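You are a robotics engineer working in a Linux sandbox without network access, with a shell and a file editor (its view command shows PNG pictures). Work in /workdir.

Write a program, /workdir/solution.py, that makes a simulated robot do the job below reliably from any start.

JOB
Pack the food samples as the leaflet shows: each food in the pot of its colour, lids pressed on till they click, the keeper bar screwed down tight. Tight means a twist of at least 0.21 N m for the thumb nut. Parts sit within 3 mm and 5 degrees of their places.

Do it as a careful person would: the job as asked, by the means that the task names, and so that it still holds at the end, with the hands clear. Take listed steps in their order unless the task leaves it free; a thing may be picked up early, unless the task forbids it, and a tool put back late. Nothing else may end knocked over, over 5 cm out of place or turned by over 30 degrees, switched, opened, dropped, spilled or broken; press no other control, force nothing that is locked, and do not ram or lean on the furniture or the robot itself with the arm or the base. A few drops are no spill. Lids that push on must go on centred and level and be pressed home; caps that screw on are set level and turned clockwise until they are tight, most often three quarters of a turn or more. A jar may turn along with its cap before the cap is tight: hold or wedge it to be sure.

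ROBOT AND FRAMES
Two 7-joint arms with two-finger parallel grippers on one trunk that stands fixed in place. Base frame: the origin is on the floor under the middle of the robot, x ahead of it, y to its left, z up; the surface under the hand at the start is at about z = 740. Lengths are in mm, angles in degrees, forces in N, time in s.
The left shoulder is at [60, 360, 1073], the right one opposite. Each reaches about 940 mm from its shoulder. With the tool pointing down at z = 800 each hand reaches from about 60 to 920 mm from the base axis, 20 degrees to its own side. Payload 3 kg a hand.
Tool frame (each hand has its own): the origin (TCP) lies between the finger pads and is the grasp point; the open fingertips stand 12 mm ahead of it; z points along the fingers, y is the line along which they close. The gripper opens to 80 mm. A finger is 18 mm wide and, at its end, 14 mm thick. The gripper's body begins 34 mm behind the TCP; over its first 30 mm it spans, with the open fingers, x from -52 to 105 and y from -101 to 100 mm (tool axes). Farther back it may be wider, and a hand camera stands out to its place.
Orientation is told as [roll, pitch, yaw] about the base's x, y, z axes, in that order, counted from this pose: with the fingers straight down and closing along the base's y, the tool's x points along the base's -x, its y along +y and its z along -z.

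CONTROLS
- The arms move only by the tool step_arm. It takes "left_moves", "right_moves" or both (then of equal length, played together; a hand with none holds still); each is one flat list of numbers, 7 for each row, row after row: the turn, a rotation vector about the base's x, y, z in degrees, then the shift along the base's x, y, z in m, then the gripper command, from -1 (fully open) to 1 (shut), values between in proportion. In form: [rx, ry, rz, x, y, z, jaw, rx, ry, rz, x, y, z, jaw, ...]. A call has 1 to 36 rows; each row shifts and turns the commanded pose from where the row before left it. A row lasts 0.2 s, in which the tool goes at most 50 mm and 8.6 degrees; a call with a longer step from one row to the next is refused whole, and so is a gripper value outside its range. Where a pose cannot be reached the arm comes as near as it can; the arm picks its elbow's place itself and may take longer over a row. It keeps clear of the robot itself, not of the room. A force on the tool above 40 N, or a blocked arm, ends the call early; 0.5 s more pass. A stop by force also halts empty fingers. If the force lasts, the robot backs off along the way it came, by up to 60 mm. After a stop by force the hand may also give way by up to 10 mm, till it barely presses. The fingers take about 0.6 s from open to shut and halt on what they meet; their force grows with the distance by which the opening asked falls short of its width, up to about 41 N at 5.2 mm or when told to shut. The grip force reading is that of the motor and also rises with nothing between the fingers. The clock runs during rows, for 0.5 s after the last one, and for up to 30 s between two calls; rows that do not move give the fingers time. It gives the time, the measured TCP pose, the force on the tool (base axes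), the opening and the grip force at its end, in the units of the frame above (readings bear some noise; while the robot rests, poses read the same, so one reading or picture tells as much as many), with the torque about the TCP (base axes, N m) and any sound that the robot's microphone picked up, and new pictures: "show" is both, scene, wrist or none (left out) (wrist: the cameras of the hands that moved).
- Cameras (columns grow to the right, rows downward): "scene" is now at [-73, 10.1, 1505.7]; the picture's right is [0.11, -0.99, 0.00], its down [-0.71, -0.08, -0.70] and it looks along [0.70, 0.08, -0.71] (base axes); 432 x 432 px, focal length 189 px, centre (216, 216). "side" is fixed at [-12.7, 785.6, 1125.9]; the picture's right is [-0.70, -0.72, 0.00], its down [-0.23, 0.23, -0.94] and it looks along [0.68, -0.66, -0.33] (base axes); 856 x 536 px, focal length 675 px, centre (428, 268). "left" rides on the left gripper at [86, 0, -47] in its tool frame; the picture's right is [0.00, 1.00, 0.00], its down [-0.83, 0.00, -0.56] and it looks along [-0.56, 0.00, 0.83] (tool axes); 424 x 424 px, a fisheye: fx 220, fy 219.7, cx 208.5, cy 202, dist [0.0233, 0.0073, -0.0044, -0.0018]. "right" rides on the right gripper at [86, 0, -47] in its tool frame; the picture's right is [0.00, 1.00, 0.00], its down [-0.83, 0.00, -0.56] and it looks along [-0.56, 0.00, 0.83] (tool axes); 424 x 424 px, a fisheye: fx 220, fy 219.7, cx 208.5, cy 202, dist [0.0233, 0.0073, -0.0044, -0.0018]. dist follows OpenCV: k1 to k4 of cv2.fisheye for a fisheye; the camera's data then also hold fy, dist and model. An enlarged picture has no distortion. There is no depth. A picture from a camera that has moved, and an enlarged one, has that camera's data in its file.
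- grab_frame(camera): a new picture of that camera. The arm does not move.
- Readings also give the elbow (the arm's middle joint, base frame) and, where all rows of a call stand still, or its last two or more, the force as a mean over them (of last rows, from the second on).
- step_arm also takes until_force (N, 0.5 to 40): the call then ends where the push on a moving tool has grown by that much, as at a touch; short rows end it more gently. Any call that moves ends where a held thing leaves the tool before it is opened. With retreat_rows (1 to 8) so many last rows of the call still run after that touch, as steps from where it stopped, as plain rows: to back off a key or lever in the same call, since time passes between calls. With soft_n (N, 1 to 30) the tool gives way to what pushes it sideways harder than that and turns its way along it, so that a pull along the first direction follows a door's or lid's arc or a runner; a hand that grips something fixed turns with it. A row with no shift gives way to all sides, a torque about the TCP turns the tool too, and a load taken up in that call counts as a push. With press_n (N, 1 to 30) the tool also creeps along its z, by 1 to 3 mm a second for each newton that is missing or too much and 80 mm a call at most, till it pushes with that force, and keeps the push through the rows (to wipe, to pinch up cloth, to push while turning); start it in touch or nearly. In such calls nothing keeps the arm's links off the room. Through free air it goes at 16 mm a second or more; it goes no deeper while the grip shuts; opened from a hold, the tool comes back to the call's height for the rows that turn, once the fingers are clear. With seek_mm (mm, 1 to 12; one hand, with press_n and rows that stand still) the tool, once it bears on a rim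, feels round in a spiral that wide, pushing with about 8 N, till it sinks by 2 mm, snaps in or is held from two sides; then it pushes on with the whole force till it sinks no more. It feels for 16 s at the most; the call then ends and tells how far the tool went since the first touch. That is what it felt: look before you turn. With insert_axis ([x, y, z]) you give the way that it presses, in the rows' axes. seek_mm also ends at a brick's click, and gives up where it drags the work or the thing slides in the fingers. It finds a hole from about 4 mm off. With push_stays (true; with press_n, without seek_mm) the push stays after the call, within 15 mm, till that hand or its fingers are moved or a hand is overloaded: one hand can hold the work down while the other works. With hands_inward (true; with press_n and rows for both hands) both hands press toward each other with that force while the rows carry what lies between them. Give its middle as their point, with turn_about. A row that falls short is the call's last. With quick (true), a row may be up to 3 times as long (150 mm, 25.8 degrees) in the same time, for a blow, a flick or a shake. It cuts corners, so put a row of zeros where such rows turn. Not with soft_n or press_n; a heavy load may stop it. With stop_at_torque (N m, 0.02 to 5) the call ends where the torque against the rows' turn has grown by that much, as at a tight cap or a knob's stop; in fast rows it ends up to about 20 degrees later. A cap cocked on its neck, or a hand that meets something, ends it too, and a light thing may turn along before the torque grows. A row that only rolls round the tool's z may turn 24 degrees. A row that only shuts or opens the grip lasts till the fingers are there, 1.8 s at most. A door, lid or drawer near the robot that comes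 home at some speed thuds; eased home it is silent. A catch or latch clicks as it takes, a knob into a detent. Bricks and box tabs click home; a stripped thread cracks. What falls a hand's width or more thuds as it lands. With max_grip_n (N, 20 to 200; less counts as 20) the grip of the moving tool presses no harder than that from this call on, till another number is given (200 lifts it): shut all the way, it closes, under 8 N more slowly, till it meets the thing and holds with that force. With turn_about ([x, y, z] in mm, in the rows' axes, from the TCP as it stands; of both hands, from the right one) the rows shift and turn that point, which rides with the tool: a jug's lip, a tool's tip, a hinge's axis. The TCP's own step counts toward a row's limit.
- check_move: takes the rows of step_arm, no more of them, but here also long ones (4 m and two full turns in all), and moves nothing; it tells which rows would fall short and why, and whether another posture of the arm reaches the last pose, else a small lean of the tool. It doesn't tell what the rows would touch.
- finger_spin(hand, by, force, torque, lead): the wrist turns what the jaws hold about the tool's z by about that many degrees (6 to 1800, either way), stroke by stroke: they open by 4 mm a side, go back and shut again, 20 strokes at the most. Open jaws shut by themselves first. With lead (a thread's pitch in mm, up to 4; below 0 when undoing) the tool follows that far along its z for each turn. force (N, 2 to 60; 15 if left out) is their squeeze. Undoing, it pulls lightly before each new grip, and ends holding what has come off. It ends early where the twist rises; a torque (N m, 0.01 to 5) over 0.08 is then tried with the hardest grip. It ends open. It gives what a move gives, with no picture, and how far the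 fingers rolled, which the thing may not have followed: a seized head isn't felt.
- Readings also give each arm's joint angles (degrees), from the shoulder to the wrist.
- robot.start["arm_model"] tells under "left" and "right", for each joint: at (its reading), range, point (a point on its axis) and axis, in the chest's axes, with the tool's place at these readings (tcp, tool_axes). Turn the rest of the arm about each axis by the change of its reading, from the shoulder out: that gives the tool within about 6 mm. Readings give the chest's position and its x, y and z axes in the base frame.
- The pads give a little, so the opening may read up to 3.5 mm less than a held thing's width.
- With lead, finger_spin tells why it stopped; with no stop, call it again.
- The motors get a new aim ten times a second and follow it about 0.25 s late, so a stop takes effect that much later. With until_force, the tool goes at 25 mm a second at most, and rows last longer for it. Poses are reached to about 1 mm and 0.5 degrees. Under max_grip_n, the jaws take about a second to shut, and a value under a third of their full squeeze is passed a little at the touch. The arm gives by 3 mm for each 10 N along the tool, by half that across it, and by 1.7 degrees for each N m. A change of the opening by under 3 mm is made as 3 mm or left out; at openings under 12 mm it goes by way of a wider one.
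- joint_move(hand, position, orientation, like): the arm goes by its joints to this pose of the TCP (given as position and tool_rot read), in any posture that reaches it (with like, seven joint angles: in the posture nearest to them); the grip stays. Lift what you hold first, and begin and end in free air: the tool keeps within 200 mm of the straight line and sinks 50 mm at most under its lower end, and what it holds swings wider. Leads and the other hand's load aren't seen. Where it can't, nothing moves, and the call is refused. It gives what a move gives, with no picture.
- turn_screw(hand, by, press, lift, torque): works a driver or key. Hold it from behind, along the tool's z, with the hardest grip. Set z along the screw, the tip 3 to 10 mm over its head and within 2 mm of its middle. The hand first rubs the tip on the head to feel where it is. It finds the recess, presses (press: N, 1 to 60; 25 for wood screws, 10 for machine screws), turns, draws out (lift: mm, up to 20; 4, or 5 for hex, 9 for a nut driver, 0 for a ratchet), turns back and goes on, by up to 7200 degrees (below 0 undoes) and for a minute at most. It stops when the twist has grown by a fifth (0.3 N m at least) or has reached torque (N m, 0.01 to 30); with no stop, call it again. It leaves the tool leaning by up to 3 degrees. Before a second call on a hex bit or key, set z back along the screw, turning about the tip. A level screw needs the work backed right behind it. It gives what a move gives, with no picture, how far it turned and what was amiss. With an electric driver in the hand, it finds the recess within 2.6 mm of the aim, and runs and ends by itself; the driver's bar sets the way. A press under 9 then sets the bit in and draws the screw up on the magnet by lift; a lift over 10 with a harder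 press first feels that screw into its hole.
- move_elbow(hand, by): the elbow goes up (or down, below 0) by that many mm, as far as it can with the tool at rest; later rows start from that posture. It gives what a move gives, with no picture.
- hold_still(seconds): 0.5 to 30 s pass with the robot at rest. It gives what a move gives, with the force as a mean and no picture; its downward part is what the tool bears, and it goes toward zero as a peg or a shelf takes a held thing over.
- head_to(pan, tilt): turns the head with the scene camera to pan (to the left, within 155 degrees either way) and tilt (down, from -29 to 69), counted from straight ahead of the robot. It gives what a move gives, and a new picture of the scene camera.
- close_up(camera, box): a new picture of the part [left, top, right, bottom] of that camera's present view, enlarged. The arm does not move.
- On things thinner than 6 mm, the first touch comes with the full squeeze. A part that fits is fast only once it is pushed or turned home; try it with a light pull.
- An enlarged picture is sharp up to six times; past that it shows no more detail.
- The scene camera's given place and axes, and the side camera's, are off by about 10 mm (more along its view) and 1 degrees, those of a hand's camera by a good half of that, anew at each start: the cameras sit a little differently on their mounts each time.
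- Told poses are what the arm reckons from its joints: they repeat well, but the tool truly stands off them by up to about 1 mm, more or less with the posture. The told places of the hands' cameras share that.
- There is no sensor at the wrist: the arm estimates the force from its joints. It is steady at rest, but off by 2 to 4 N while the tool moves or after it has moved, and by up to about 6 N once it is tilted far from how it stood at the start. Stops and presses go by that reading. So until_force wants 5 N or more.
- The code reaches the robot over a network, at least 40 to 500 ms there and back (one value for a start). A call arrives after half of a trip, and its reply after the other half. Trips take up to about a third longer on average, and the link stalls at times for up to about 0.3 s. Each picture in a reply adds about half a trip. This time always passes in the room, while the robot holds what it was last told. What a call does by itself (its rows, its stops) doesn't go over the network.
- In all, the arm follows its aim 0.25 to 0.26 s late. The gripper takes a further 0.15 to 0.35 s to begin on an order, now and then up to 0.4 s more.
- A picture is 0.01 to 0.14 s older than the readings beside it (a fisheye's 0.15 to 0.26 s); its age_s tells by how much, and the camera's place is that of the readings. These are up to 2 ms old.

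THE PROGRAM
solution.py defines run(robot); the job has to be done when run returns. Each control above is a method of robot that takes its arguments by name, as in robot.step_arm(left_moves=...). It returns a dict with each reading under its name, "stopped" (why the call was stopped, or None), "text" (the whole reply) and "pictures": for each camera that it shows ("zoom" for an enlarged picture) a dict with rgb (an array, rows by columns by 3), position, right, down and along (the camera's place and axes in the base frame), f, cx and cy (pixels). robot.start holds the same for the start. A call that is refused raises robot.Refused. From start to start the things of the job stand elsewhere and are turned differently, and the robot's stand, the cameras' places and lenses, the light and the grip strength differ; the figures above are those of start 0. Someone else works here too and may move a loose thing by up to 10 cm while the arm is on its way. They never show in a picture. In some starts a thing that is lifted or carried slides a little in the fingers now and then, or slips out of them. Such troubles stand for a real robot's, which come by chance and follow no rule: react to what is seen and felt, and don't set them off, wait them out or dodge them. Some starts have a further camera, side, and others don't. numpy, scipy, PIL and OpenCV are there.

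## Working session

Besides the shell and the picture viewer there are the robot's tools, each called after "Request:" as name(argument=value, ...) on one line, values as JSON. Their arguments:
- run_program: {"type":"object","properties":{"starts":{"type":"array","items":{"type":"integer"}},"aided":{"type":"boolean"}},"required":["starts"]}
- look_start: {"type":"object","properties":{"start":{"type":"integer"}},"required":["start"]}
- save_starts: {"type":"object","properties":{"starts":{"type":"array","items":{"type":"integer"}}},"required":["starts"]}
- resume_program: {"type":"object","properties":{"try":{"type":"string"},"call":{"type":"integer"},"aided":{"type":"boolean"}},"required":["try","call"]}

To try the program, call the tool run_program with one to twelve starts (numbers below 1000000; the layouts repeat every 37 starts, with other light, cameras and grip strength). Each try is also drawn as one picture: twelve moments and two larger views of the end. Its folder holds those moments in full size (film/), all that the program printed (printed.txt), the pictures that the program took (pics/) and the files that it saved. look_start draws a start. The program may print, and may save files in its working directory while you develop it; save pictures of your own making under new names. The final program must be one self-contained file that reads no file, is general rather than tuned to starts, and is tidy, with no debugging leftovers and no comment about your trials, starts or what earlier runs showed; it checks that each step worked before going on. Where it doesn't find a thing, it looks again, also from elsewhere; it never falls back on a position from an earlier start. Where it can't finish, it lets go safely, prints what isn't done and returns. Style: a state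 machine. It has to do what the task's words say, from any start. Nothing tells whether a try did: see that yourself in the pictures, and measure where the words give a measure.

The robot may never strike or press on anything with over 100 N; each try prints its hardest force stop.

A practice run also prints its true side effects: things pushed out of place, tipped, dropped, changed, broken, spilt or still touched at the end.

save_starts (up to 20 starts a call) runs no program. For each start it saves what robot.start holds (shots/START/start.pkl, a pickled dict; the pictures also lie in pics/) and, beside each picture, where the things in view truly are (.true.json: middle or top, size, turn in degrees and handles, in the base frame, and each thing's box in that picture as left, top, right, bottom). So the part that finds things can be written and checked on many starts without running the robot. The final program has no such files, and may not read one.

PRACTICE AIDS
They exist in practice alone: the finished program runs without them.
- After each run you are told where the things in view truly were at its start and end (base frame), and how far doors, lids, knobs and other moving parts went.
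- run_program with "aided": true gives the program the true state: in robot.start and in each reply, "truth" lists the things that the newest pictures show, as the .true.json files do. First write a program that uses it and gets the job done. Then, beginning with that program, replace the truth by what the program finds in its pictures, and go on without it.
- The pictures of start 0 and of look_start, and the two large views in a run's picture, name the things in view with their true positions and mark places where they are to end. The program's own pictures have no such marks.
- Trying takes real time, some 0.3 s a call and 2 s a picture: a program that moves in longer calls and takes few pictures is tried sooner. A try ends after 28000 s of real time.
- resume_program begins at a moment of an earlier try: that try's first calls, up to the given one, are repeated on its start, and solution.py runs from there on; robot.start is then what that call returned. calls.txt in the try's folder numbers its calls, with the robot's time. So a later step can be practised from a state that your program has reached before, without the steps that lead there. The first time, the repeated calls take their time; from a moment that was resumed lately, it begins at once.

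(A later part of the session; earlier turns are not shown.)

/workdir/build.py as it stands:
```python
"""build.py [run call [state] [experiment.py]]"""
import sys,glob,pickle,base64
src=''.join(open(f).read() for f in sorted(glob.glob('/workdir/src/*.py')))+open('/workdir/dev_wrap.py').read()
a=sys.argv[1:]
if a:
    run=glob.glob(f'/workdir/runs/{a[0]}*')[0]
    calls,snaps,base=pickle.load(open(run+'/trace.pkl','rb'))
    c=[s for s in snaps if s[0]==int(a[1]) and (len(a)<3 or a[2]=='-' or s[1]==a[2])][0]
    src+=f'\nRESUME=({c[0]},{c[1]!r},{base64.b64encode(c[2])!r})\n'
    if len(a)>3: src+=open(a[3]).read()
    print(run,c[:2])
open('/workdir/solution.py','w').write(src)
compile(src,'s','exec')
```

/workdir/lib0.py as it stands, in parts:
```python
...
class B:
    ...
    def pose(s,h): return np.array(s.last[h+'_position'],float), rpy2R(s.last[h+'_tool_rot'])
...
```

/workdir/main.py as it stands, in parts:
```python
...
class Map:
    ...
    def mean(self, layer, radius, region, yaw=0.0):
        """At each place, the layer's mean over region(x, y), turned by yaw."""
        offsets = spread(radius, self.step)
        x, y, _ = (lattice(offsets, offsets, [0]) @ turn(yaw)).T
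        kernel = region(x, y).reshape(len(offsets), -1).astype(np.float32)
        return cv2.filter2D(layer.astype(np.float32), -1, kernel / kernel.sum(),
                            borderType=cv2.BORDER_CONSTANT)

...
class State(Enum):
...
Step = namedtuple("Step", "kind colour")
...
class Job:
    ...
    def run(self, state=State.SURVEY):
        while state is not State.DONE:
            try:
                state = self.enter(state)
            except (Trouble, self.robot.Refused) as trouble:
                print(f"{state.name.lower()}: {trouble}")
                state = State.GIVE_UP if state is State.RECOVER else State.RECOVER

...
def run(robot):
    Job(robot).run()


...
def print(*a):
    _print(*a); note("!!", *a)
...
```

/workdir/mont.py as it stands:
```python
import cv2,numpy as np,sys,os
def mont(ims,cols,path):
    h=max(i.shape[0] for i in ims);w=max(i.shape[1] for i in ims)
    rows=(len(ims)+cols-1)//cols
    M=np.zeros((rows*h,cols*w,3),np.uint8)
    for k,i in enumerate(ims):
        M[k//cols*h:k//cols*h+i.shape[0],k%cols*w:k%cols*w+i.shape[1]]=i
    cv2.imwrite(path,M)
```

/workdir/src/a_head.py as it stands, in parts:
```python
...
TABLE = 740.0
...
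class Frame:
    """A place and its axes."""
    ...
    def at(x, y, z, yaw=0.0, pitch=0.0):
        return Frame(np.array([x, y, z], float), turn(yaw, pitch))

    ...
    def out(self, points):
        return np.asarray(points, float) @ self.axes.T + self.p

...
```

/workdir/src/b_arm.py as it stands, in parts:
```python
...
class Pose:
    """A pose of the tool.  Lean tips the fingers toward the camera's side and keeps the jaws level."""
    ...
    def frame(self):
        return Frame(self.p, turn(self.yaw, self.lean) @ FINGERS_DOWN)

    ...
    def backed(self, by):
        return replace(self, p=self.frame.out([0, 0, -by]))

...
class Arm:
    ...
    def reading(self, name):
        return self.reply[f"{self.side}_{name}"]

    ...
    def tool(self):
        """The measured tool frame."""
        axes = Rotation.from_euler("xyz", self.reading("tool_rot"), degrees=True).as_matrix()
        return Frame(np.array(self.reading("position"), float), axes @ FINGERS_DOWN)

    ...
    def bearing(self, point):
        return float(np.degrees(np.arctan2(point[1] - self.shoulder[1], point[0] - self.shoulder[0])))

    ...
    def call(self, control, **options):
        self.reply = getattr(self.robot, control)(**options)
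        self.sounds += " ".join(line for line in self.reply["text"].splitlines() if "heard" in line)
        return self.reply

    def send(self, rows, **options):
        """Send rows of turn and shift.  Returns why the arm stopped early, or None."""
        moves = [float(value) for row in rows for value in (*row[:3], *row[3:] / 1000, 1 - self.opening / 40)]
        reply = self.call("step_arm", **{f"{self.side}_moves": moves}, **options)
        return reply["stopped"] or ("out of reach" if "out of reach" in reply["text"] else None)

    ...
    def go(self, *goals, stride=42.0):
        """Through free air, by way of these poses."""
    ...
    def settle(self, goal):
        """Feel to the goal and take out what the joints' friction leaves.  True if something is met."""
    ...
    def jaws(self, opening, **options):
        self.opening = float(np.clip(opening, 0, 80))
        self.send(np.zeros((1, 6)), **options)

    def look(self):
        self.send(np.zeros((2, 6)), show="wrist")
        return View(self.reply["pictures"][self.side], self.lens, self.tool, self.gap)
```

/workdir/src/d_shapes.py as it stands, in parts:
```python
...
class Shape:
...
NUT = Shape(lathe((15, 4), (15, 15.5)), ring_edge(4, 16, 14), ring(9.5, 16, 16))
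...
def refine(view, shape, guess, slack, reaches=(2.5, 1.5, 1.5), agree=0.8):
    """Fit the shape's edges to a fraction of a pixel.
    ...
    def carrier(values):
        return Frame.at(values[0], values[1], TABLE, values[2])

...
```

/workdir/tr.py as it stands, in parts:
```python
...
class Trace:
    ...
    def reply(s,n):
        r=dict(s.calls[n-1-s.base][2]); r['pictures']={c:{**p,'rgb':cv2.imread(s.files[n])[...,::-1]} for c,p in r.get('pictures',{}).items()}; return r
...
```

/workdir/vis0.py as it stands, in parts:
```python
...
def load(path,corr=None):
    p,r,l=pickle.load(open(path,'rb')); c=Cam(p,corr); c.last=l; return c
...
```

View /workdir/start0/pics/000_side.png

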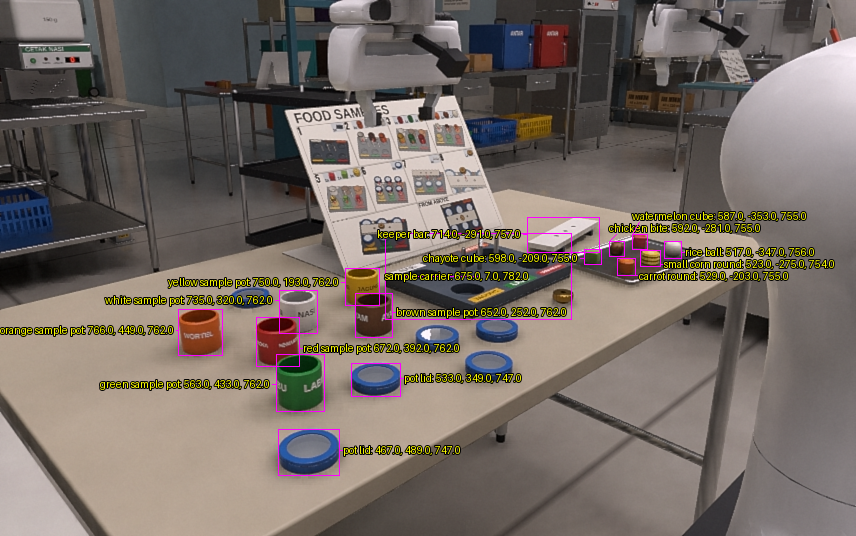

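Request:
resume_program(try="runs/014_start5", call=37)

```text
start 5: the program ran to its end; ended at 87 s after 0 calls; force stops 0; side effects: none; picture: runs/022_start5/film.png
truly, at the start (base frame, mm): sample carrier middle [733.0, 21.0, 782.0], turned 0.0 degrees; white sample pot middle [728.0, 260.0, 762.0], turned -21.0 degrees; rice ball middle [536.0, -298.0, 756.0], turned -86.0 degrees; brown sample pot middle [814.0, 390.0, 762.0], turned -160.0 degrees; chicken bite middle [617.0, -239.0, 755.0], turned -72.0 degrees; orange sample pot middle [759.0, 559.0, 762.0], turned -67.0 degrees; carrot round middle [562.0, -156.0, 755.0], turned -100.0 degrees; yellow sample pot middle [827.0, 238.0, 762.0], turned -169.0 degrees; small corn round middle [549.0, -227.0, 754.0], turned -93.0 degrees; green sample pot middle [866.0, 506.0, 762.0], turned 30.0 degrees; chayote cube middle [630.0, -169.0, 755.0], turned -79.0 degrees; red sample pot middle [641.0, 264.0, 762.0], turned -88.0 degrees; watermelon cube middle [604.0, -310.0, 755.0], turned -65.0 degrees; keeper bar middle [771.0, -221.0, 757.0], turned -108.0 degrees; pot lid middle [660.0, 348.0, 747.0], turned -22.0 degrees; pot lid middle [511.0, 417.0, 747.0], turned -79.0 degrees
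truly, at the end (base frame, mm): sample carrier middle [733.0, 21.0, 782.0], turned 0.0 degrees; white sample pot middle [728.0, 260.0, 762.0], turned -21.0 degrees; rice ball middle [536.0, -298.0, 756.0], turned -86.0 degrees; brown sample pot middle [814.0, 390.0, 762.0], turned -160.0 degrees; chicken bite middle [617.0, -239.0, 755.0], turned -72.0 degrees; orange sample pot middle [759.0, 559.0, 762.0], turned -67.0 degrees; carrot round middle [562.0, -156.0, 755.0], turned -100.0 degrees; yellow sample pot middle [827.0, 238.0, 762.0], turned -169.0 degrees; small corn round middle [549.0, -227.0, 754.0], turned -93.0 degrees; green sample pot middle [866.0, 506.0, 762.0], turned 30.0 degrees; chayote cube middle [630.0, -169.0, 755.0], turned -79.0 degrees; red sample pot middle [641.0, 264.0, 762.0], turned -88.0 degrees; watermelon cube middle [604.0, -310.0, 755.0], turned -65.0 degrees; keeper bar middle [771.0, -221.0, 757.0], turned -108.0 degrees; pot lid middle [660.0, 348.0, 747.0], turned -22.0 degrees; pot lid middle [511.0, 417.0, 747.0], turned -79.0 degrees
n.py", line 1556, in run
    globals().get("experiment", lambda j, s: j.run(s))(job, State[RESUME[1]])
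    ~~~~~~~~~~~~~~~~~~~~~~~~~~~~~~~~~~~~~~~~~~~~~~~~~~^^^^^^^^^^^^^^^^^^^^^^^
  File "solution.py", line 1589, in experiment
    j.todo=[Step('nut',None)]; j.tighten=lambda: spin_test(j); j.run(s)
                                                               ~~~~~^^^
  File "solution.py", line 1182, in run
    state = self.enter(state)
  File "solution.py", line 1545, in _traced
    b = io.BytesIO(); _P(b).dump(self); _SNAP.append((len(_CALLS) + _BASE[0], state.name, b.getvalue()))
                      ~~~~~~~~~~^^^^^^
AttributeError: Can't get local object 'experiment.<locals>.<lambda>'
```

```bash
cd /workdir && sed -i 's/j.tighten=lambda: spin_test(j)/Job.tighten=spin_test/' x3.py && python3 build.py 014_start5 37 - x3.py
```

```text
/workdir/runs/014_start5 (37, 'CHOOSE')
```

Request:
resume_program(try="runs/014_start5", call=37)

```text
start 5: the program ran to its end; ended at 345 s after 202 calls; force stops 0; side effects: none; picture: runs/023_start5/film.png
truly, at the start (base frame, mm): sample carrier middle [733.0, 21.0, 782.0], turned 0.0 degrees; white sample pot middle [728.0, 260.0, 762.0], turned -21.0 degrees; rice ball middle [536.0, -298.0, 756.0], turned -86.0 degrees; brown sample pot middle [814.0, 390.0, 762.0], turned -160.0 degrees; chicken bite middle [617.0, -239.0, 755.0], turned -72.0 degrees; orange sample pot middle [759.0, 559.0, 762.0], turned -67.0 degrees; carrot round middle [562.0, -156.0, 755.0], turned -100.0 degrees; yellow sample pot middle [827.0, 238.0, 762.0], turned -169.0 degrees; small corn round middle [549.0, -227.0, 754.0], turned -93.0 degrees; green sample pot middle [866.0, 506.0, 762.0], turned 30.0 degrees; chayote cube middle [630.0, -169.0, 755.0], turned -79.0 degrees; red sample pot middle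 [641.0, 264.0, 762.0], turned -88.0 degrees; watermelon cube middle [604.0, -310.0, 755.0], turned -65.0 degrees; keeper bar middle [771.0, -221.0, 757.0], turned -108.0 degrees; pot lid middle [660.0, 348.0, 747.0], turned -22.0 degrees; pot lid middle [511.0, 417.0, 747.0], turned -79.0 degrees
truly, at the end (base frame, mm): sample carrier middle [764.0, 105.0, 782.0], turned 1.0 degrees; white sample pot middle [728.0, 260.0, 762.0], turned -21.0 degrees; rice ball middle [536.0, -298.0, 756.0], turned -86.0 degrees; brown sample pot middle [814.0, 390.0, 762.0], turned -160.0 degrees; chicken bite middle [617.0, -239.0, 755.0], turned -72.0 degrees; orange sample pot middle [759.0, 559.0, 762.0], turned -67.0 degrees; carrot round middle [562.0, -156.0, 755.0], turned -100.0 degrees; yellow sample pot middle [827.0, 238.0, 762.0], turned -169.0 degrees; small corn round middle [549.0, -227.0, 754.0], turned -93.0 degrees; green sample pot middle [866.0, 506.0, 762.0], turned 30.0 degrees; chayote cube middle [630.0, -169.0, 755.0], turned -79.0 degrees; red sample pot middle [641.0, 264.0, 762.0], turned -88.0 degrees; watermelon cube middle [604.0, -310.0, 755.0], turned -65.0 degrees; keeper bar middle [771.0, -221.0, 757.0], turned -108.0 degrees; pot lid middle [660.0, 348.0, 747.0], turned -22.0 degrees; pot lid middle [511.0, 417.0, 747.0], turned -79.0 degrees
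210.0 the grip shut on nothing -3.800000000000068
210 0.15~0.02 | grip | 219 0.20~0.02 | 228 0.17~0.03 | 237 0.10~0.04 | 246 0.08~0.00 | 255 0.14~0.04 | 264 0.11~0.01 | 273 0.10~0.04 | 282 0.02~0.02 | 291 0.02~0.04 | 300 0.05~0.03 | 309 0.01~0.03 | 318 0.06~0.02 | 327 0.09~0.01 | 336 0.07~0.00 | 345 0.04~0.03 | 354 0.05~0.05 | 363 0.03~0.02 | 372 0.00~0.01 | 381 0.06~0.04 | 390 0.06~0.06 | 399 -0.01~0.02 | 408 0.02~0.03 | 417 0.05~0.04 | 426 0.13~0.03 | 435 0.11~0.02 | 444 0.10~0.04 | open | 444 0.07~0.01 | 444 0.06~0.01 | grip | 453 0.02~0.02 | 462 0.00~0.02 | 471 -0.03~0.00 | 480 0.10~0.00 | 489 0.04~0.03 | 498 -0.02~0.02 | 507 0.01~0.03 | 516 0.08~0.03 | 525 0.09~0.03 | 534 0.08~0.02 | 543 0.05~0.01 | 552 0.07~0.01 | 561 0.09~0.01 | 570 0.05~0.04 | 579 0.14~0.01 | 588 0.11~0.02 | 597 -0.02~0.03 | 606 0.02~0.06 | 615 0.18~0.03 | 624 0.17~0.02 | 633 0.10~0.01 | 642 0.15~0.07 | 651 0.17~0.03 | 660 0.07~0.03 | 669 0.09~0.01 | 678 0.04~0.00 | open | 678 0.01~0.01
[733.11  21.13 806.05] 0.38571428571428573
```

```bash
cd /workdir && cat runs/023_start5/log.txt | cut -c1-220 | head -50; ls runs/023_start5/pics
```

```text
[37] CHOOSE ('nut', None) t=0
[37] APPROACH  t=0
   [37] plan thumb nut left 0.07 <[527.  92. 756.] y-30 l0> <[733.  21. 822.] y-29 l0> None
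   [39] score 0.90
   [39] sight thumb nut [526.02  92.03 740.  ] [ 0. -0.  0.] -0.00 True
[39] GRASP  t=90
   [41] support 0.90 70
   [41] sight thumb nut [526.45  91.6  740.  ] [ 0.43 -0.43  0.  ] -0.00 True
   [44] gripped 29.10 29.94 24.30 [ 1.15  0.2  -0.2 ]
   [45] held [ 0.15 -0.45 15.5 ] [ 0.79 -0.12  0.  ] 0.96 48
[47] CARRY  t=106
   [49] in hand [ 2.02  0.54 -1.31] [-0.   -0.91 -0.03] 0.85 48 28.80
   [49] carrier [-1.79  4.79  0.  ] -1.05 0.07 275
   [49] carrier [32.21 -7.82  0.  ] 0.61 0.40 259
[49] SEAT  t=110
   [54] hop [0. 0. 0.] [-0.79 -0.04  0.9 ] False -4.70 [-0.39 -0.04] [0.3 0.4 0.6]
   [56] down False -0.90 [-0.39 -0.24] [ 2.1 -0.9 -0.3]
[56] TIGHTEN  t=119
   [57] << finger_spin the grip shut on nothing
   [57] !! 210.00 the grip shut on nothing -3.80
   [237] !! 210 0.15~0.02 | grip | 219 0.20~0.02 | 228 0.17~0.03 | 237 0.10~0.04 | 246 0.08~0.00 | 255 0.14~0.04 | 264 0.11~0.01 | 273 0.10~0.04 | 282 0.02~0.02 | 291 0.02~0.04 | 300 0.05~0.03 | 309 0.01~0.03 | 318 0.06~
   [239] !! [733.11  21.13 806.05] 0.39
052_left.json
052_left.png
054_left.json
054_left.png
057_left.json
057_left.png
062_left.json
062_left.png
067_left.json
067_left.png
275_left.json
275_left.png
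```

View /workdir/runs/023_start5/film.png

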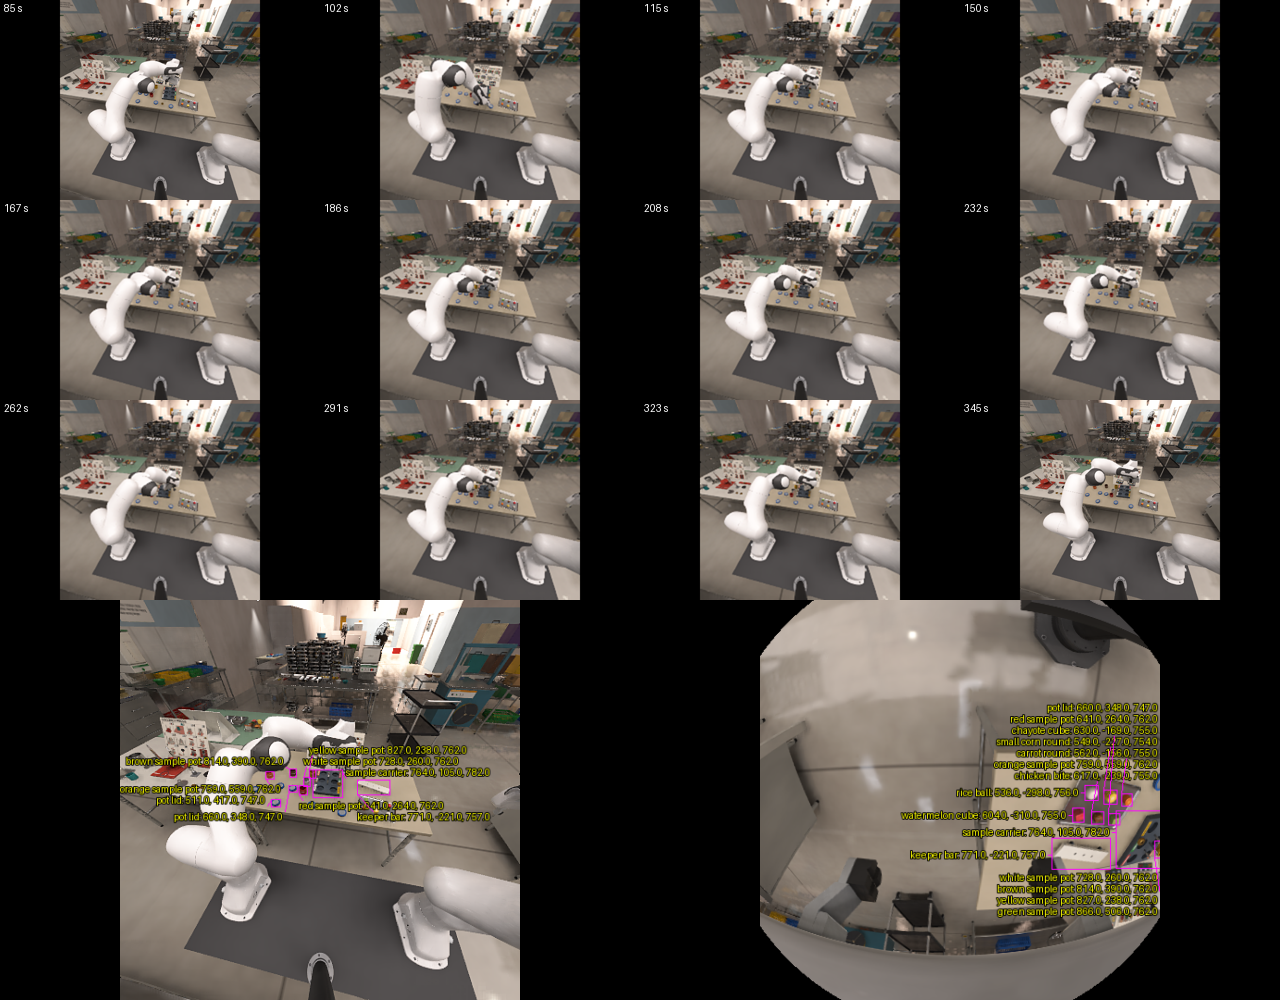

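```bash
cd /workdir && python3 -c "
import cv2,numpy as np,glob
f=sorted(glob.glob('runs/023_start5/pics/*.png'))
im=[cv2.imread(x) for x in f]
cv2.imwrite('v.png',np.vstack([np.hstack(im[:3]),np.hstack(im[3:6])]))"; cat off.py main.py | head -60; cat truth.py | head -40
```

```text
import pickle,glob,sys,time,importlib,os
import numpy as np, cv2
from truth import truth
from mont import mont
np.set_printoptions(suppress=True,linewidth=200,precision=2)
src=''.join(open(f).read() for f in sorted(glob.glob('/workdir/src/*.py')))
open('/workdir/main.py','w').write(src+open('/workdir/dev_wrap.py').read())
from main import *
STARTS=[1,5,8,12,20,24,25,34]
def mkview(pic,r,side,lens):
    ax=Rotation.from_euler('xyz',r[side+'_tool_rot'],degrees=True).as_matrix()@FINGERS_DOWN
    return View(pic,lens,Frame(np.array(r[side+'_position'],float),ax),r[side+'_finger_gap'])
def data(s,cal=False):
    D=pickle.load(open(glob.glob(f'runs/01[12]_start{s}/data.pkl')[0],'rb')); L={'left':Lens(),'right':Lens()}
    if cal: L=pickle.load(open(f'cal{s}.pkl','rb'))
    return [(t,h,mkview(p,r,h,L[h])) for t,h,p,r in D],L,{t['name']:t for t in truth(s)}
def show(v,shape,frame,size=200,text=''):
    _,P,_=edges_of(v,shape,frame); uv=v.project(P); m=uv.mean(0); h=max(np.ptp(uv,axis=0).max()*.7,16); s=size/(2*h)
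    im=cv2.warpAffine(np.clip(v.rgb,0,255).astype(np.uint8)[...,::-1],np.array([[s,0,size/2-s*m[0]],[0,s,size/2-s*m[1]]]),(size,size),flags=cv2.INTER_CUBIC)
    for p,ok in zip((uv-m)*s+size/2,v.sees(uv)): cv2.circle(im,tuple(int(round(x*8)) for x in p),7,(255,0,255) if ok else (255,255,0),-1,shift=3)
    cv2.putText(im,text,(2,12),0,.42,(255,255,255),1); return im
"""Pack the food samples as the leaflet shows.

Order of work: six pots into the carrier, each food into the pot of its colour, six lids,
the keeper bar, the thumb nut.  Lengths are in mm, angles in degrees, forces in N.
"""
from collections import namedtuple
from dataclasses import dataclass, field, replace
from enum import Enum, auto

import cv2
import numpy as np
from scipy.optimize import least_squares
from scipy.spatial.transform import Rotation

TABLE = 740.0
UP = np.array([0.0, 0.0, 1.0])


class Trouble(Exception):
    """A step did not work out; the job recovers and tries it again."""


# ---------------------------------------------------------------- geometry

def turn(yaw, pitch=0.0):
    """Rotation by pitch about y, then by yaw about z."""
    a, b = np.radians([yaw, pitch])
    ca, sa, cb, sb = np.cos(a), np.sin(a), np.cos(b), np.sin(b)
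    return np.array([[ca * cb, -sa, ca * sb], [sa * cb, ca, sa * sb], [-sb, 0.0, cb]])


def wrap(angle, period=360.0):
    return (angle + period / 2) % period - period / 2


def unit(vectors):
    return vectors / np.maximum(np.linalg.norm(vectors, axis=-1, keepdims=True), 1e-9)


import json,glob,numpy as np
def truth(s):
    T={}
    for f in glob.glob(f'/workdir/shots/{s}/pics/*.true.json'):
        for t in json.load(open(f))['things']: T[(t['name'],tuple(t['centre']))]=t
    return list(T.values())
```

View /workdir/v.png

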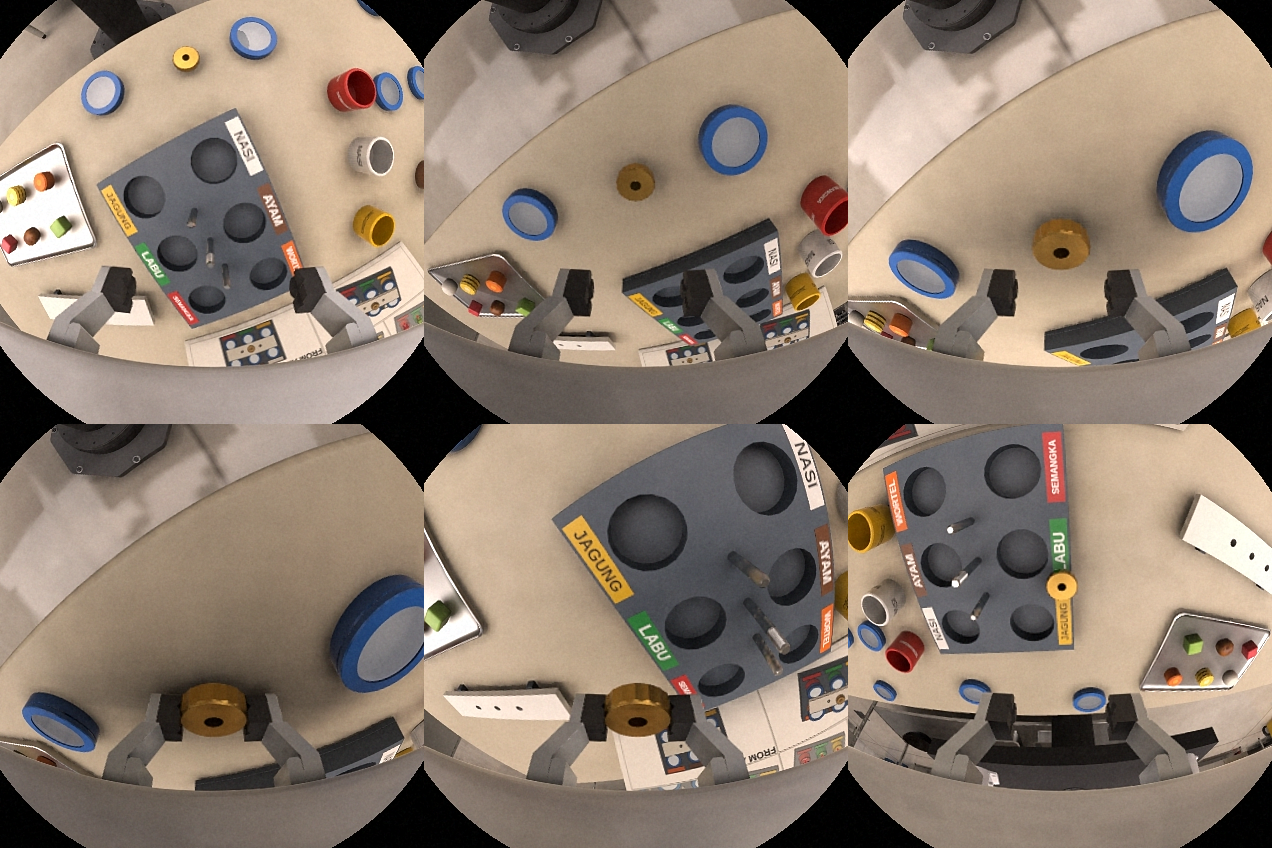

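```bash
cd /workdir && cat > x3.py <<'EOF'
def spin_test(j):
    a=j.arm; out=[]; total=0; z0=a.tool.p[2]
    for by in (900,900,200):
        r=a.call("finger_spin",hand=a.side,by=by,force=20,torque=0.1,lead=1.25); total+=r['fingers rolled']; print(total,r['stopped'],a.tool.p[2]-z0)
        if r['stopped']: break
    def sample(d):
        a.sounds=''; ts=[]; fs=[]
        for k in range(3):
            st=a.send([np.array([0,0,-d/3,0,0,-d/3/288.])]*1); ts.append(a.reading('torque')[2]); fs.append(a.reading('wrist_force'))
        out.append('%.0f %.2f~%.2f%s%s'%(total,np.mean(ts),np.std(ts),a.sounds.replace('heard: ',' '),st or ''))
        return np.mean(ts)
    done=False
    for stroke in range(2):
        a.opening=45; p=a.pose; y=a.bearing(p.p)+a.roll_range[1]-20; a.go(Pose(p.p,y+10,0)); a.settle(Pose(p.p,y,0))
        sample(4); a.jaws(0,max_grip_n=200); out.append('grip')
        for i in range(26):
            total+=9
            if sample(9)>0.75 or 'crack' in a.sounds: done=True; break
        a.sounds=''; a.jaws(45); out.append('open'+a.sounds); sample(4)
        if done: break
    print(' | '.join(out)); a.go(a.pose.backed(40)); v=a.look()
    print([t for t in a.reply.get('truth',[]) if 'nut' in str(t)], len(a.reply.get('truth',[])))
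    r=a.call("close_up",camera=a.side,box=[170,190,250,290]); print([t for t in r.get('truth',[]) if 'nut' in str(t)], len(r.get('truth',[])))
    fit=refine(v,NUT,j.bench.carrier@Frame.at(0,0,66),(1,1,5,0,0,0),(4,2,1.5)); print(fit.frame.p,fit.support)
    return State.DONE
_carry=Job.carry
def carry(j):
    j.bench.carrier=Frame.at(764,105,TABLE,1); return _carry(j)
def experiment(j,s):
    j.todo=[Step('nut',None)]; Job.tighten=spin_test; Job.carry=carry; j.run(s)
EOF
python3 build.py 014_start5 37 - x3.py
```

```text
/workdir/runs/014_start5 (37, 'CHOOSE')
```

Request:
resume_program(try="runs/014_start5", call=37, aided=true)

```text
start 5: the program ran to its end; ended at 478 s after 204 calls; force stops 0; side effects: none; picture: runs/024_start5/film.png
truly, at the start (base frame, mm): sample carrier middle [733.0, 21.0, 782.0], turned 0.0 degrees; white sample pot middle [728.0, 260.0, 762.0], turned -21.0 degrees; rice ball middle [536.0, -298.0, 756.0], turned -86.0 degrees; brown sample pot middle [814.0, 390.0, 762.0], turned -160.0 degrees; chicken bite middle [617.0, -239.0, 755.0], turned -72.0 degrees; orange sample pot middle [759.0, 559.0, 762.0], turned -67.0 degrees; carrot round middle [562.0, -156.0, 755.0], turned -100.0 degrees; yellow sample pot middle [827.0, 238.0, 762.0], turned -169.0 degrees; small corn round middle [549.0, -227.0, 754.0], turned -93.0 degrees; green sample pot middle [866.0, 506.0, 762.0], turned 30.0 degrees; chayote cube middle [630.0, -169.0, 755.0], turned -79.0 degrees; red sample pot middle [641.0, 264.0, 762.0], turned -88.0 degrees; watermelon cube middle [604.0, -310.0, 755.0], turned -65.0 degrees; keeper bar middle [771.0, -221.0, 757.0], turned -108.0 degrees; pot lid middle [660.0, 348.0,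 747.0], turned -22.0 degrees; pot lid middle [511.0, 417.0, 747.0], turned -79.0 degrees
truly, at the end (base frame, mm): sample carrier middle [763.0, 106.0, 782.0], turned -27.0 degrees; white sample pot middle [728.0, 260.0, 762.0], turned -21.0 degrees; rice ball middle [536.0, -298.0, 756.0], turned -86.0 degrees; brown sample pot middle [814.0, 390.0, 762.0], turned -160.0 degrees; chicken bite middle [617.0, -239.0, 755.0], turned -72.0 degrees; orange sample pot middle [759.0, 559.0, 762.0], turned -67.0 degrees; carrot round middle [562.0, -156.0, 755.0], turned -100.0 degrees; yellow sample pot middle [827.0, 238.0, 762.0], turned -169.0 degrees; small corn round middle [549.0, -227.0, 754.0], turned -93.0 degrees; green sample pot middle [866.0, 506.0, 762.0], turned 30.0 degrees; chayote cube middle [630.0, -169.0, 755.0], turned -79.0 degrees; red sample pot middle [641.0, 264.0, 762.0], turned -88.0 degrees; watermelon cube middle [604.0, -310.0, 755.0], turned -65.0 degrees; keeper bar middle [771.0, -221.0, 757.0], turned -108.0 degrees; pot lid middle [660.0, 348.0, 747.0], turned -22.0 degrees; pot lid middle [511.0, 417.0, 747.0], turned -79.0 degrees
900.0 None -3.2999999999999545
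1800.0 None -6.699999999999932
2000.0 None -6.899999999999977
2000 0.10~0.03 | grip | 2009 0.07~0.01 | 2018 0.10~0.02 | 2027 0.11~0.02 | 2036 0.08~0.01 | 2045 0.12~0.05 | 2054 0.06~0.02 | 2063 0.05~0.03 | 2072 0.04~0.01 | 2081 0.06~0.01 | 2090 0.05~0.05 | 2099 0.05~0.02 | 2108 0.08~0.04 | 2117 0.14~0.01 | 2126 0.14~0.01 | 2135 0.14~0.02 | 2144 0.24~0.02 | 2153 0.24~0.02 | 2162 0.18~0.01 | 2171 0.32~0.05 | 2180 0.36~0.03 | 2189 0.38~0.03 | 2198 0.32~0.02 | 2207 0.35~0.04 | 2216 0.34~0.03 | 2225 0.28~0.03 | 2234 0.27~0.14 | open | 2234 0.11~0.02 | 2234 0.12~0.01 | grip | 2243 0.53~0.05 | 2252 0.30~0.08 | 2261 0.48~0.22 | 2270 0.63~0.06 | 2279 0.43~0.07 | 2288 0.28~0.12 | 2297 0.64~0.04 | 2306 0.46~0.04 | 2315 0.19~0.15 | 2324 0.49~0.11 | 2333 0.45~0.04 | 2342 0.33~0.05 | 2351 0.45~0.21 | 2360 0.56~0.07 | 2369 0.41~0.02 | 2378 0.30~0.13 | 2387 0.68~0.08 | 2396 0.50~0.07 | 2405 0.34~0.07 | 2414 0.65~0.12 | 2423 0.55~0.10 | 2432 0.30~0.05 | 2441 0.37~0.20 | 2450 0.60~0.09 | 2459 0.41~0.06 | 2468 0.28~0.11 | open | 2468 0.09~0.03
[] 16
[] 16
[761.09 106.36 804.81] 0.8142857142857143
```

```bash
cd /workdir && grep -n -i -A6 "!!" runs/014_start5/log.txt | cut -c1-170 | head -40; echo; grep -h "in hand\|held \[" runs/014_start5/log.txt | cut -c1-130 | head -24; grep -h "press" runs/014_start5/log.txt | head -12| cut -c1-130; python3 - <<'EOF'
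import pickle
c,s,b=pickle.load(open('/workdir/runs/017_start5/trace.pkl','rb')) if 0 else (None,None,None)
EOF
grep -n "finger_spin" -r runs/01[7-9]*/log.txt runs/02[01]*/log.txt | cut -c1-220 | head -20
```

```text
23:   [41] !! grasp: the orange pot is not where it was
24-[41] RECOVER  t=104
25-[43] CHOOSE ('pot', 'orange') t=108
26-[43] SEARCH  t=108
27-[45] APPROACH  t=110
28-   [45] plan orange pot left 8.24 <[797. 478. 783.] y15 l-6> <[814.  68. 790.] y1 l-6> None
29-   [47] score 0.76
--
474:   [534] !! not done: nut

   [53] held [ 3.78 -0.36 41.93] [ 0.56 -0.58  0.  ] 0.83 76
   [57] in hand [-1.25  0.13  1.83] [-0.   -1.08 -0.14] 0.81 74 49.00
   [74] held [ 0.87 -0.17 42.7 ] [ 0.22 -0.44  0.  ] 0.63 76
   [78] in hand [-0.68  0.    1.7 ] [-0.   -1.07  0.09] 0.89 74 49.30
   [96] held [ 0.07 -0.43 41.7 ] [ 0.38 -0.05  0.  ] 0.88 77
   [100] in hand [-0.97 -0.02  0.39] [-0.   -0.26 -0.46] 0.84 75 49.30
   [119] held [ 0.09  0.06 42.  ] [ 0.18 -0.68  0.  ] 0.65 77
   [123] in hand [-0.27 -0.26  0.74] [-0.   -0.39  0.14] 0.68 75 49.30
   [137] held [ 7.4  -0.07 43.1 ] [0.69 0.08 0.  ] 0.84 79
   [141] in hand [-1.63  0.18  1.5 ] [ 0.   -1.16 -0.49] 0.79 76 49.30
   [163] held [ 7.13 -0.06 43.38] [0.72 0.39 0.  ] 0.77 79
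   [167] in hand [-1.03  0.03  0.84] [-0.   -1.26 -0.83] 0.77 78 49.00
   [184] held [-0.47 -0.21 41.9 ] [ 0.25 -0.4   0.  ] 0.57 74
   [188] in hand [-1.04  0.45  1.97] [-0.   -0.98 -0.23] 0.86 74 48.70
   [207] held [ 0.15  0.23 23.42] [ 1.4  -1.34  0.  ] 0.71 35
   [211] in hand [-3.03 -0.3   1.72] [ 0.   -2.15  0.  ] 0.97 35 26.00
   [225] held [-1.02 -1.09 22.64] [ 2.51 -1.01  0.  ] 0.79 39
   [229] in hand [-0.53 -0.06 -0.29] [ 0.    1.47 -0.05] 0.49 37 28.30
   [244] held [ 0.07 -1.34 22.2 ] [-0.54 -0.74  0.  ] 0.73 33
   [248] in hand [-3.12  0.12  2.75] [-0.    0.83 -0.11] 0.53 32 25.80
   [263] held [ 1.28  0.7  23.94] [1.28 0.61 0.  ] 0.88 32
   [267] in hand [-3.85  0.27  1.2 ] [-0.   -1.   -0.27] 0.91 33 21.30
   [282] held [-0.56  0.15 21.9 ] [ 0.35 -0.14  0.  ] 1.00 32
   [286] in hand [ 2.75 -0.31 -0.95] [ 0.   -6.86  0.11] 0.97 32 21.80
   [333] press 1.01 [-0.4 -0.8  6.9] 
   [334] press 1.02 [-0.8 -0.9  8.9] 
   [335] press 1.22 [-1.6 -0.7 11.6] 
   [336] press 1.12 [-2.4 -0.4 13.2] 
   [337] press 0.93 [-1.3 -0.2 15.3] 
   [338] press -0.17 [-2.9  1.3 15.7] heard: snap
   [363] press 0.80 [-0.5 -1.7  7.3] 
   [364] press 0.70 [-0.8 -1.8  9.2] 
   [365] press 0.40 [-1.8 -1.4 12.4] 
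   [366] press 0.20 [-2.6 -0.9 14. ] 
   [367] press -0.40 [-1.5  0.5 16.2] heard: snap
   [391] press 1.00 [-0.8  0.7  9.2] 
runs/017_start5/log.txt:4:   [538] << finger_spin the twist at the wrist rose to the torque asked for
runs/021_start5/log.txt:3:   [538] << finger_spin the twist at the wrist rose to the torque asked for
runs/021_start5/log.txt:5:   [540] << finger_spin the twist at the wrist rose to the torque asked for
runs/021_start5/log.txt:7:   [542] << finger_spin the twist at the wrist rose to the torque asked for
runs/021_start5/log.txt:9:   [544] << finger_spin the twist at the wrist rose to the torque asked for
runs/021_start5/log.txt:11:   [546] << finger_spin the twist at the wrist rose to the torque asked for
runs/021_start5/log.txt:13:   [548] << finger_spin the twist at the wrist rose to the torque asked for
runs/021_start5/log.txt:15:   [550] << finger_spin it has come off its thread and is still held heard: pop, pop, pop
```

```bash
cd /workdir && grep -h " down " runs/014_start5/log.txt runs/014_start0/log.txt | cut -c1-100 | head -30; grep -h " hop " runs/014_start5/log.txt | cut -c1-130 | tail -8; python3 - <<'EOF'
from tr import *
T=Trace('017_start5')
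for c in T.calls[:5]: print(c[0],{k:v for k,v in c[1].items() if 'moves' not in k},[k for k in c[2] if not k.startswith(('left','right','chest','head'))]); 
print(T.calls[3][2]['text'][:900])
EOF
```

```text
   [62] down False -0.00 [0.64 0.05] [-0.4 -1.4  2.6]
   [84] down False 0.20 [0.9  0.03] [-0.4  1.2  4.5]
   [107] down False 0.20 [ 0.13 -0.67] [-0.4 -1.   4.4]
   [150] down False 0.10 [0.9  0.05] [ 1.  -0.7  2.9]
   [172] down False -0.00 [0.34 0.28] [-0.9  1.7  5.4]
   [195] down False 0.10 [0.24 0.44] [ 0.3 -0.3  4.7]
   [332] down False 1.11 [0.48 0.  ] [-0.8 -0.4  4.9]
   [362] down False 0.90 [-0.15  0.01] [-1.6 -1.   4.6]
   [390] down False 1.10 [ 0.33 -0.43] [0.2 0.3 7.2]
   [417] down False 1.01 [ 0.32 -0.08] [-1.5  0.4  4.4]
   [448] down False 1.20 [-0.41 -0.04] [-1.4 -0.9  5.1]
   [478] down False 1.41 [ 0.63 -0.21] [-1.5 -1.   5.4]
   [512] down False 0.10 [0.03 0.01] [-1.2  1.   2.6]
   [534] down False 0.39 [-0.12 -0.63] [-1.1  0.7  6.4]
   [56] down False -0.00 [0.33 0.02] [-1.4  1.2  0.9]
   [79] down False 0.20 [0.43 0.52] [1.  1.5 4. ]
   [102] down False 0.00 [0.45 0.17] [-1.5  1.8  3. ]
   [125] down False 0.30 [-0.03  0.13] [-1.8 -0.1  1.8]
   [146] down False 0.10 [0.02 0.01] [-1.4  1.6  2.7]
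   [169] down False 0.10 [0.34 0.22] [-1.9  1.4  2.8]
   [306] down False 1.20 [ 0.54 -0.67] [-2.3  2.6  4.5]
   [333] down False 1.30 [ 0.66 -0.23] [-1.6  1.3  5. ]
   [362] down False 1.20 [0.34 0.1 ] [-2.   0.5  2.3]
   [391] down False 1.01 [-0.24 -0.65] [-0.2 -0.4  5.4]
   [419] down False 1.20 [ 0.13 -1.18] [-2.9  0.3  3.3]
   [448] down False 0.90 [ 1.02 -0.1 ] [-2.4  1.7  6.5]
   [360] hop [0. 0. 0.] [-0.25  0.81  0.4 ] False -5.00 [-0.45  0.11] [ 0.  -0.1  1.8]
   [388] hop [0. 0. 0.] [ 0.03 -0.03  0.  ] False -4.60 [0.03 0.07] [-1.2 -0.2  3.2]
   [415] hop [0. 0. 0.] [ 0.12  0.02 -0.4 ] False -4.99 [0.22 0.02] [ 1.1 -1.2  1.6]
   [446] hop [0. 0. 0.] [-1.01 -0.54 -0.7 ] False -5.80 [-1.21  0.46] [-1.5 -1.6  0.8]
   [476] hop [0. 0. 0.] [0.13 0.09 0.2 ] False -5.10 [0.33 0.09] [ 0.1 -0.9  1. ]
   [507] hop [0. 0. 0.] [0.53 0.41 0.6 ] False -4.60 [0.33 0.01] [-1.3  0.4  0.5]
   [510] hop [0. 0. 0.] [-0.07 -0.09  0.7 ] False -4.90 [-0.07 -0.09] [-1.   0.  -0.3]
   [532] hop [0. 0. 0.] [0.08 0.07 0.1 ] False -4.30 [ 0.08 -0.83] [ 1.8 -1.7  1. ]
finger_spin {'hand': 'left', 'by': 720, 'force': 20, 'torque': 0.25, 'lead': 1.25} ['stopped', 'text', 'time', 'fingers rolled', 'strokes', 'pictures']
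finger_spin {'hand': 'left', 'by': 720, 'force': 20, 'torque': 0.25, 'lead': 1.25} ['stopped', 'text', 'time', 'fingers rolled', 'strokes', 'pictures']
finger_spin {'hand': 'left', 'by': 720, 'force': 20, 'torque': 0.25, 'lead': 1.25} ['stopped', 'text', 'time', 'fingers rolled', 'strokes', 'pictures']
finger_spin {'hand': 'left', 'by': 720, 'force': 20, 'torque': 0.25, 'lead': 1.25} ['stopped', 'text', 'time', 'fingers rolled', 'strokes', 'pictures']
step_arm {} ['stopped', 'text', 'time', 'pictures']
time: 1195.0
left_position: [732.0, 21.5, 822.4]
left_tool_rot: [-0.7, -0.7, -49.2]
left_wrist_force: [-0.5, -0.3, 0.6]
left_mean force: [-0.35, -0.13, 0.47]
left_torque: [-0.1, -0.09, 0.04]
left_finger_gap: 44.8
left_grasp_force: 0.0
left_joint angles: [21.7, 54.6, 7.0, 72.0, -5.9, 53.3, -20.0]
left_elbow: [339.9, 237.9, 1189.1]
right_position: [381.7, -619.5, 1059.7]
right_tool_rot: [-0.2, 0.0, 0.4]
right_wrist_force: [-0.8, -0.9, 0.3]
right_mean force: [-0.77, -0.99, 0.27]
right_torque: [0.1, -0.08, -0.07]
right_finger_gap: 62.7
right_grasp_force: 0.0
right_joint angles: [-8.3, -25.9, -28.8, 143.8, -14.2, 59.9, -27.8]
right_elbow: [-18.0, -389.0, 1389.0]
chest position: [-0.1, 0.2, 1073.1]
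chest axes: [[1.0, 0.0, 0.0], [0.0, 1.0, 0.0], [0.0, 0.0, 1.0]]
head pan, tilt: [10.7, 48.3]
fingers rolled: 20.0
strokes: 2
stopped: the twist at the wrist rose to the torque asked for
```

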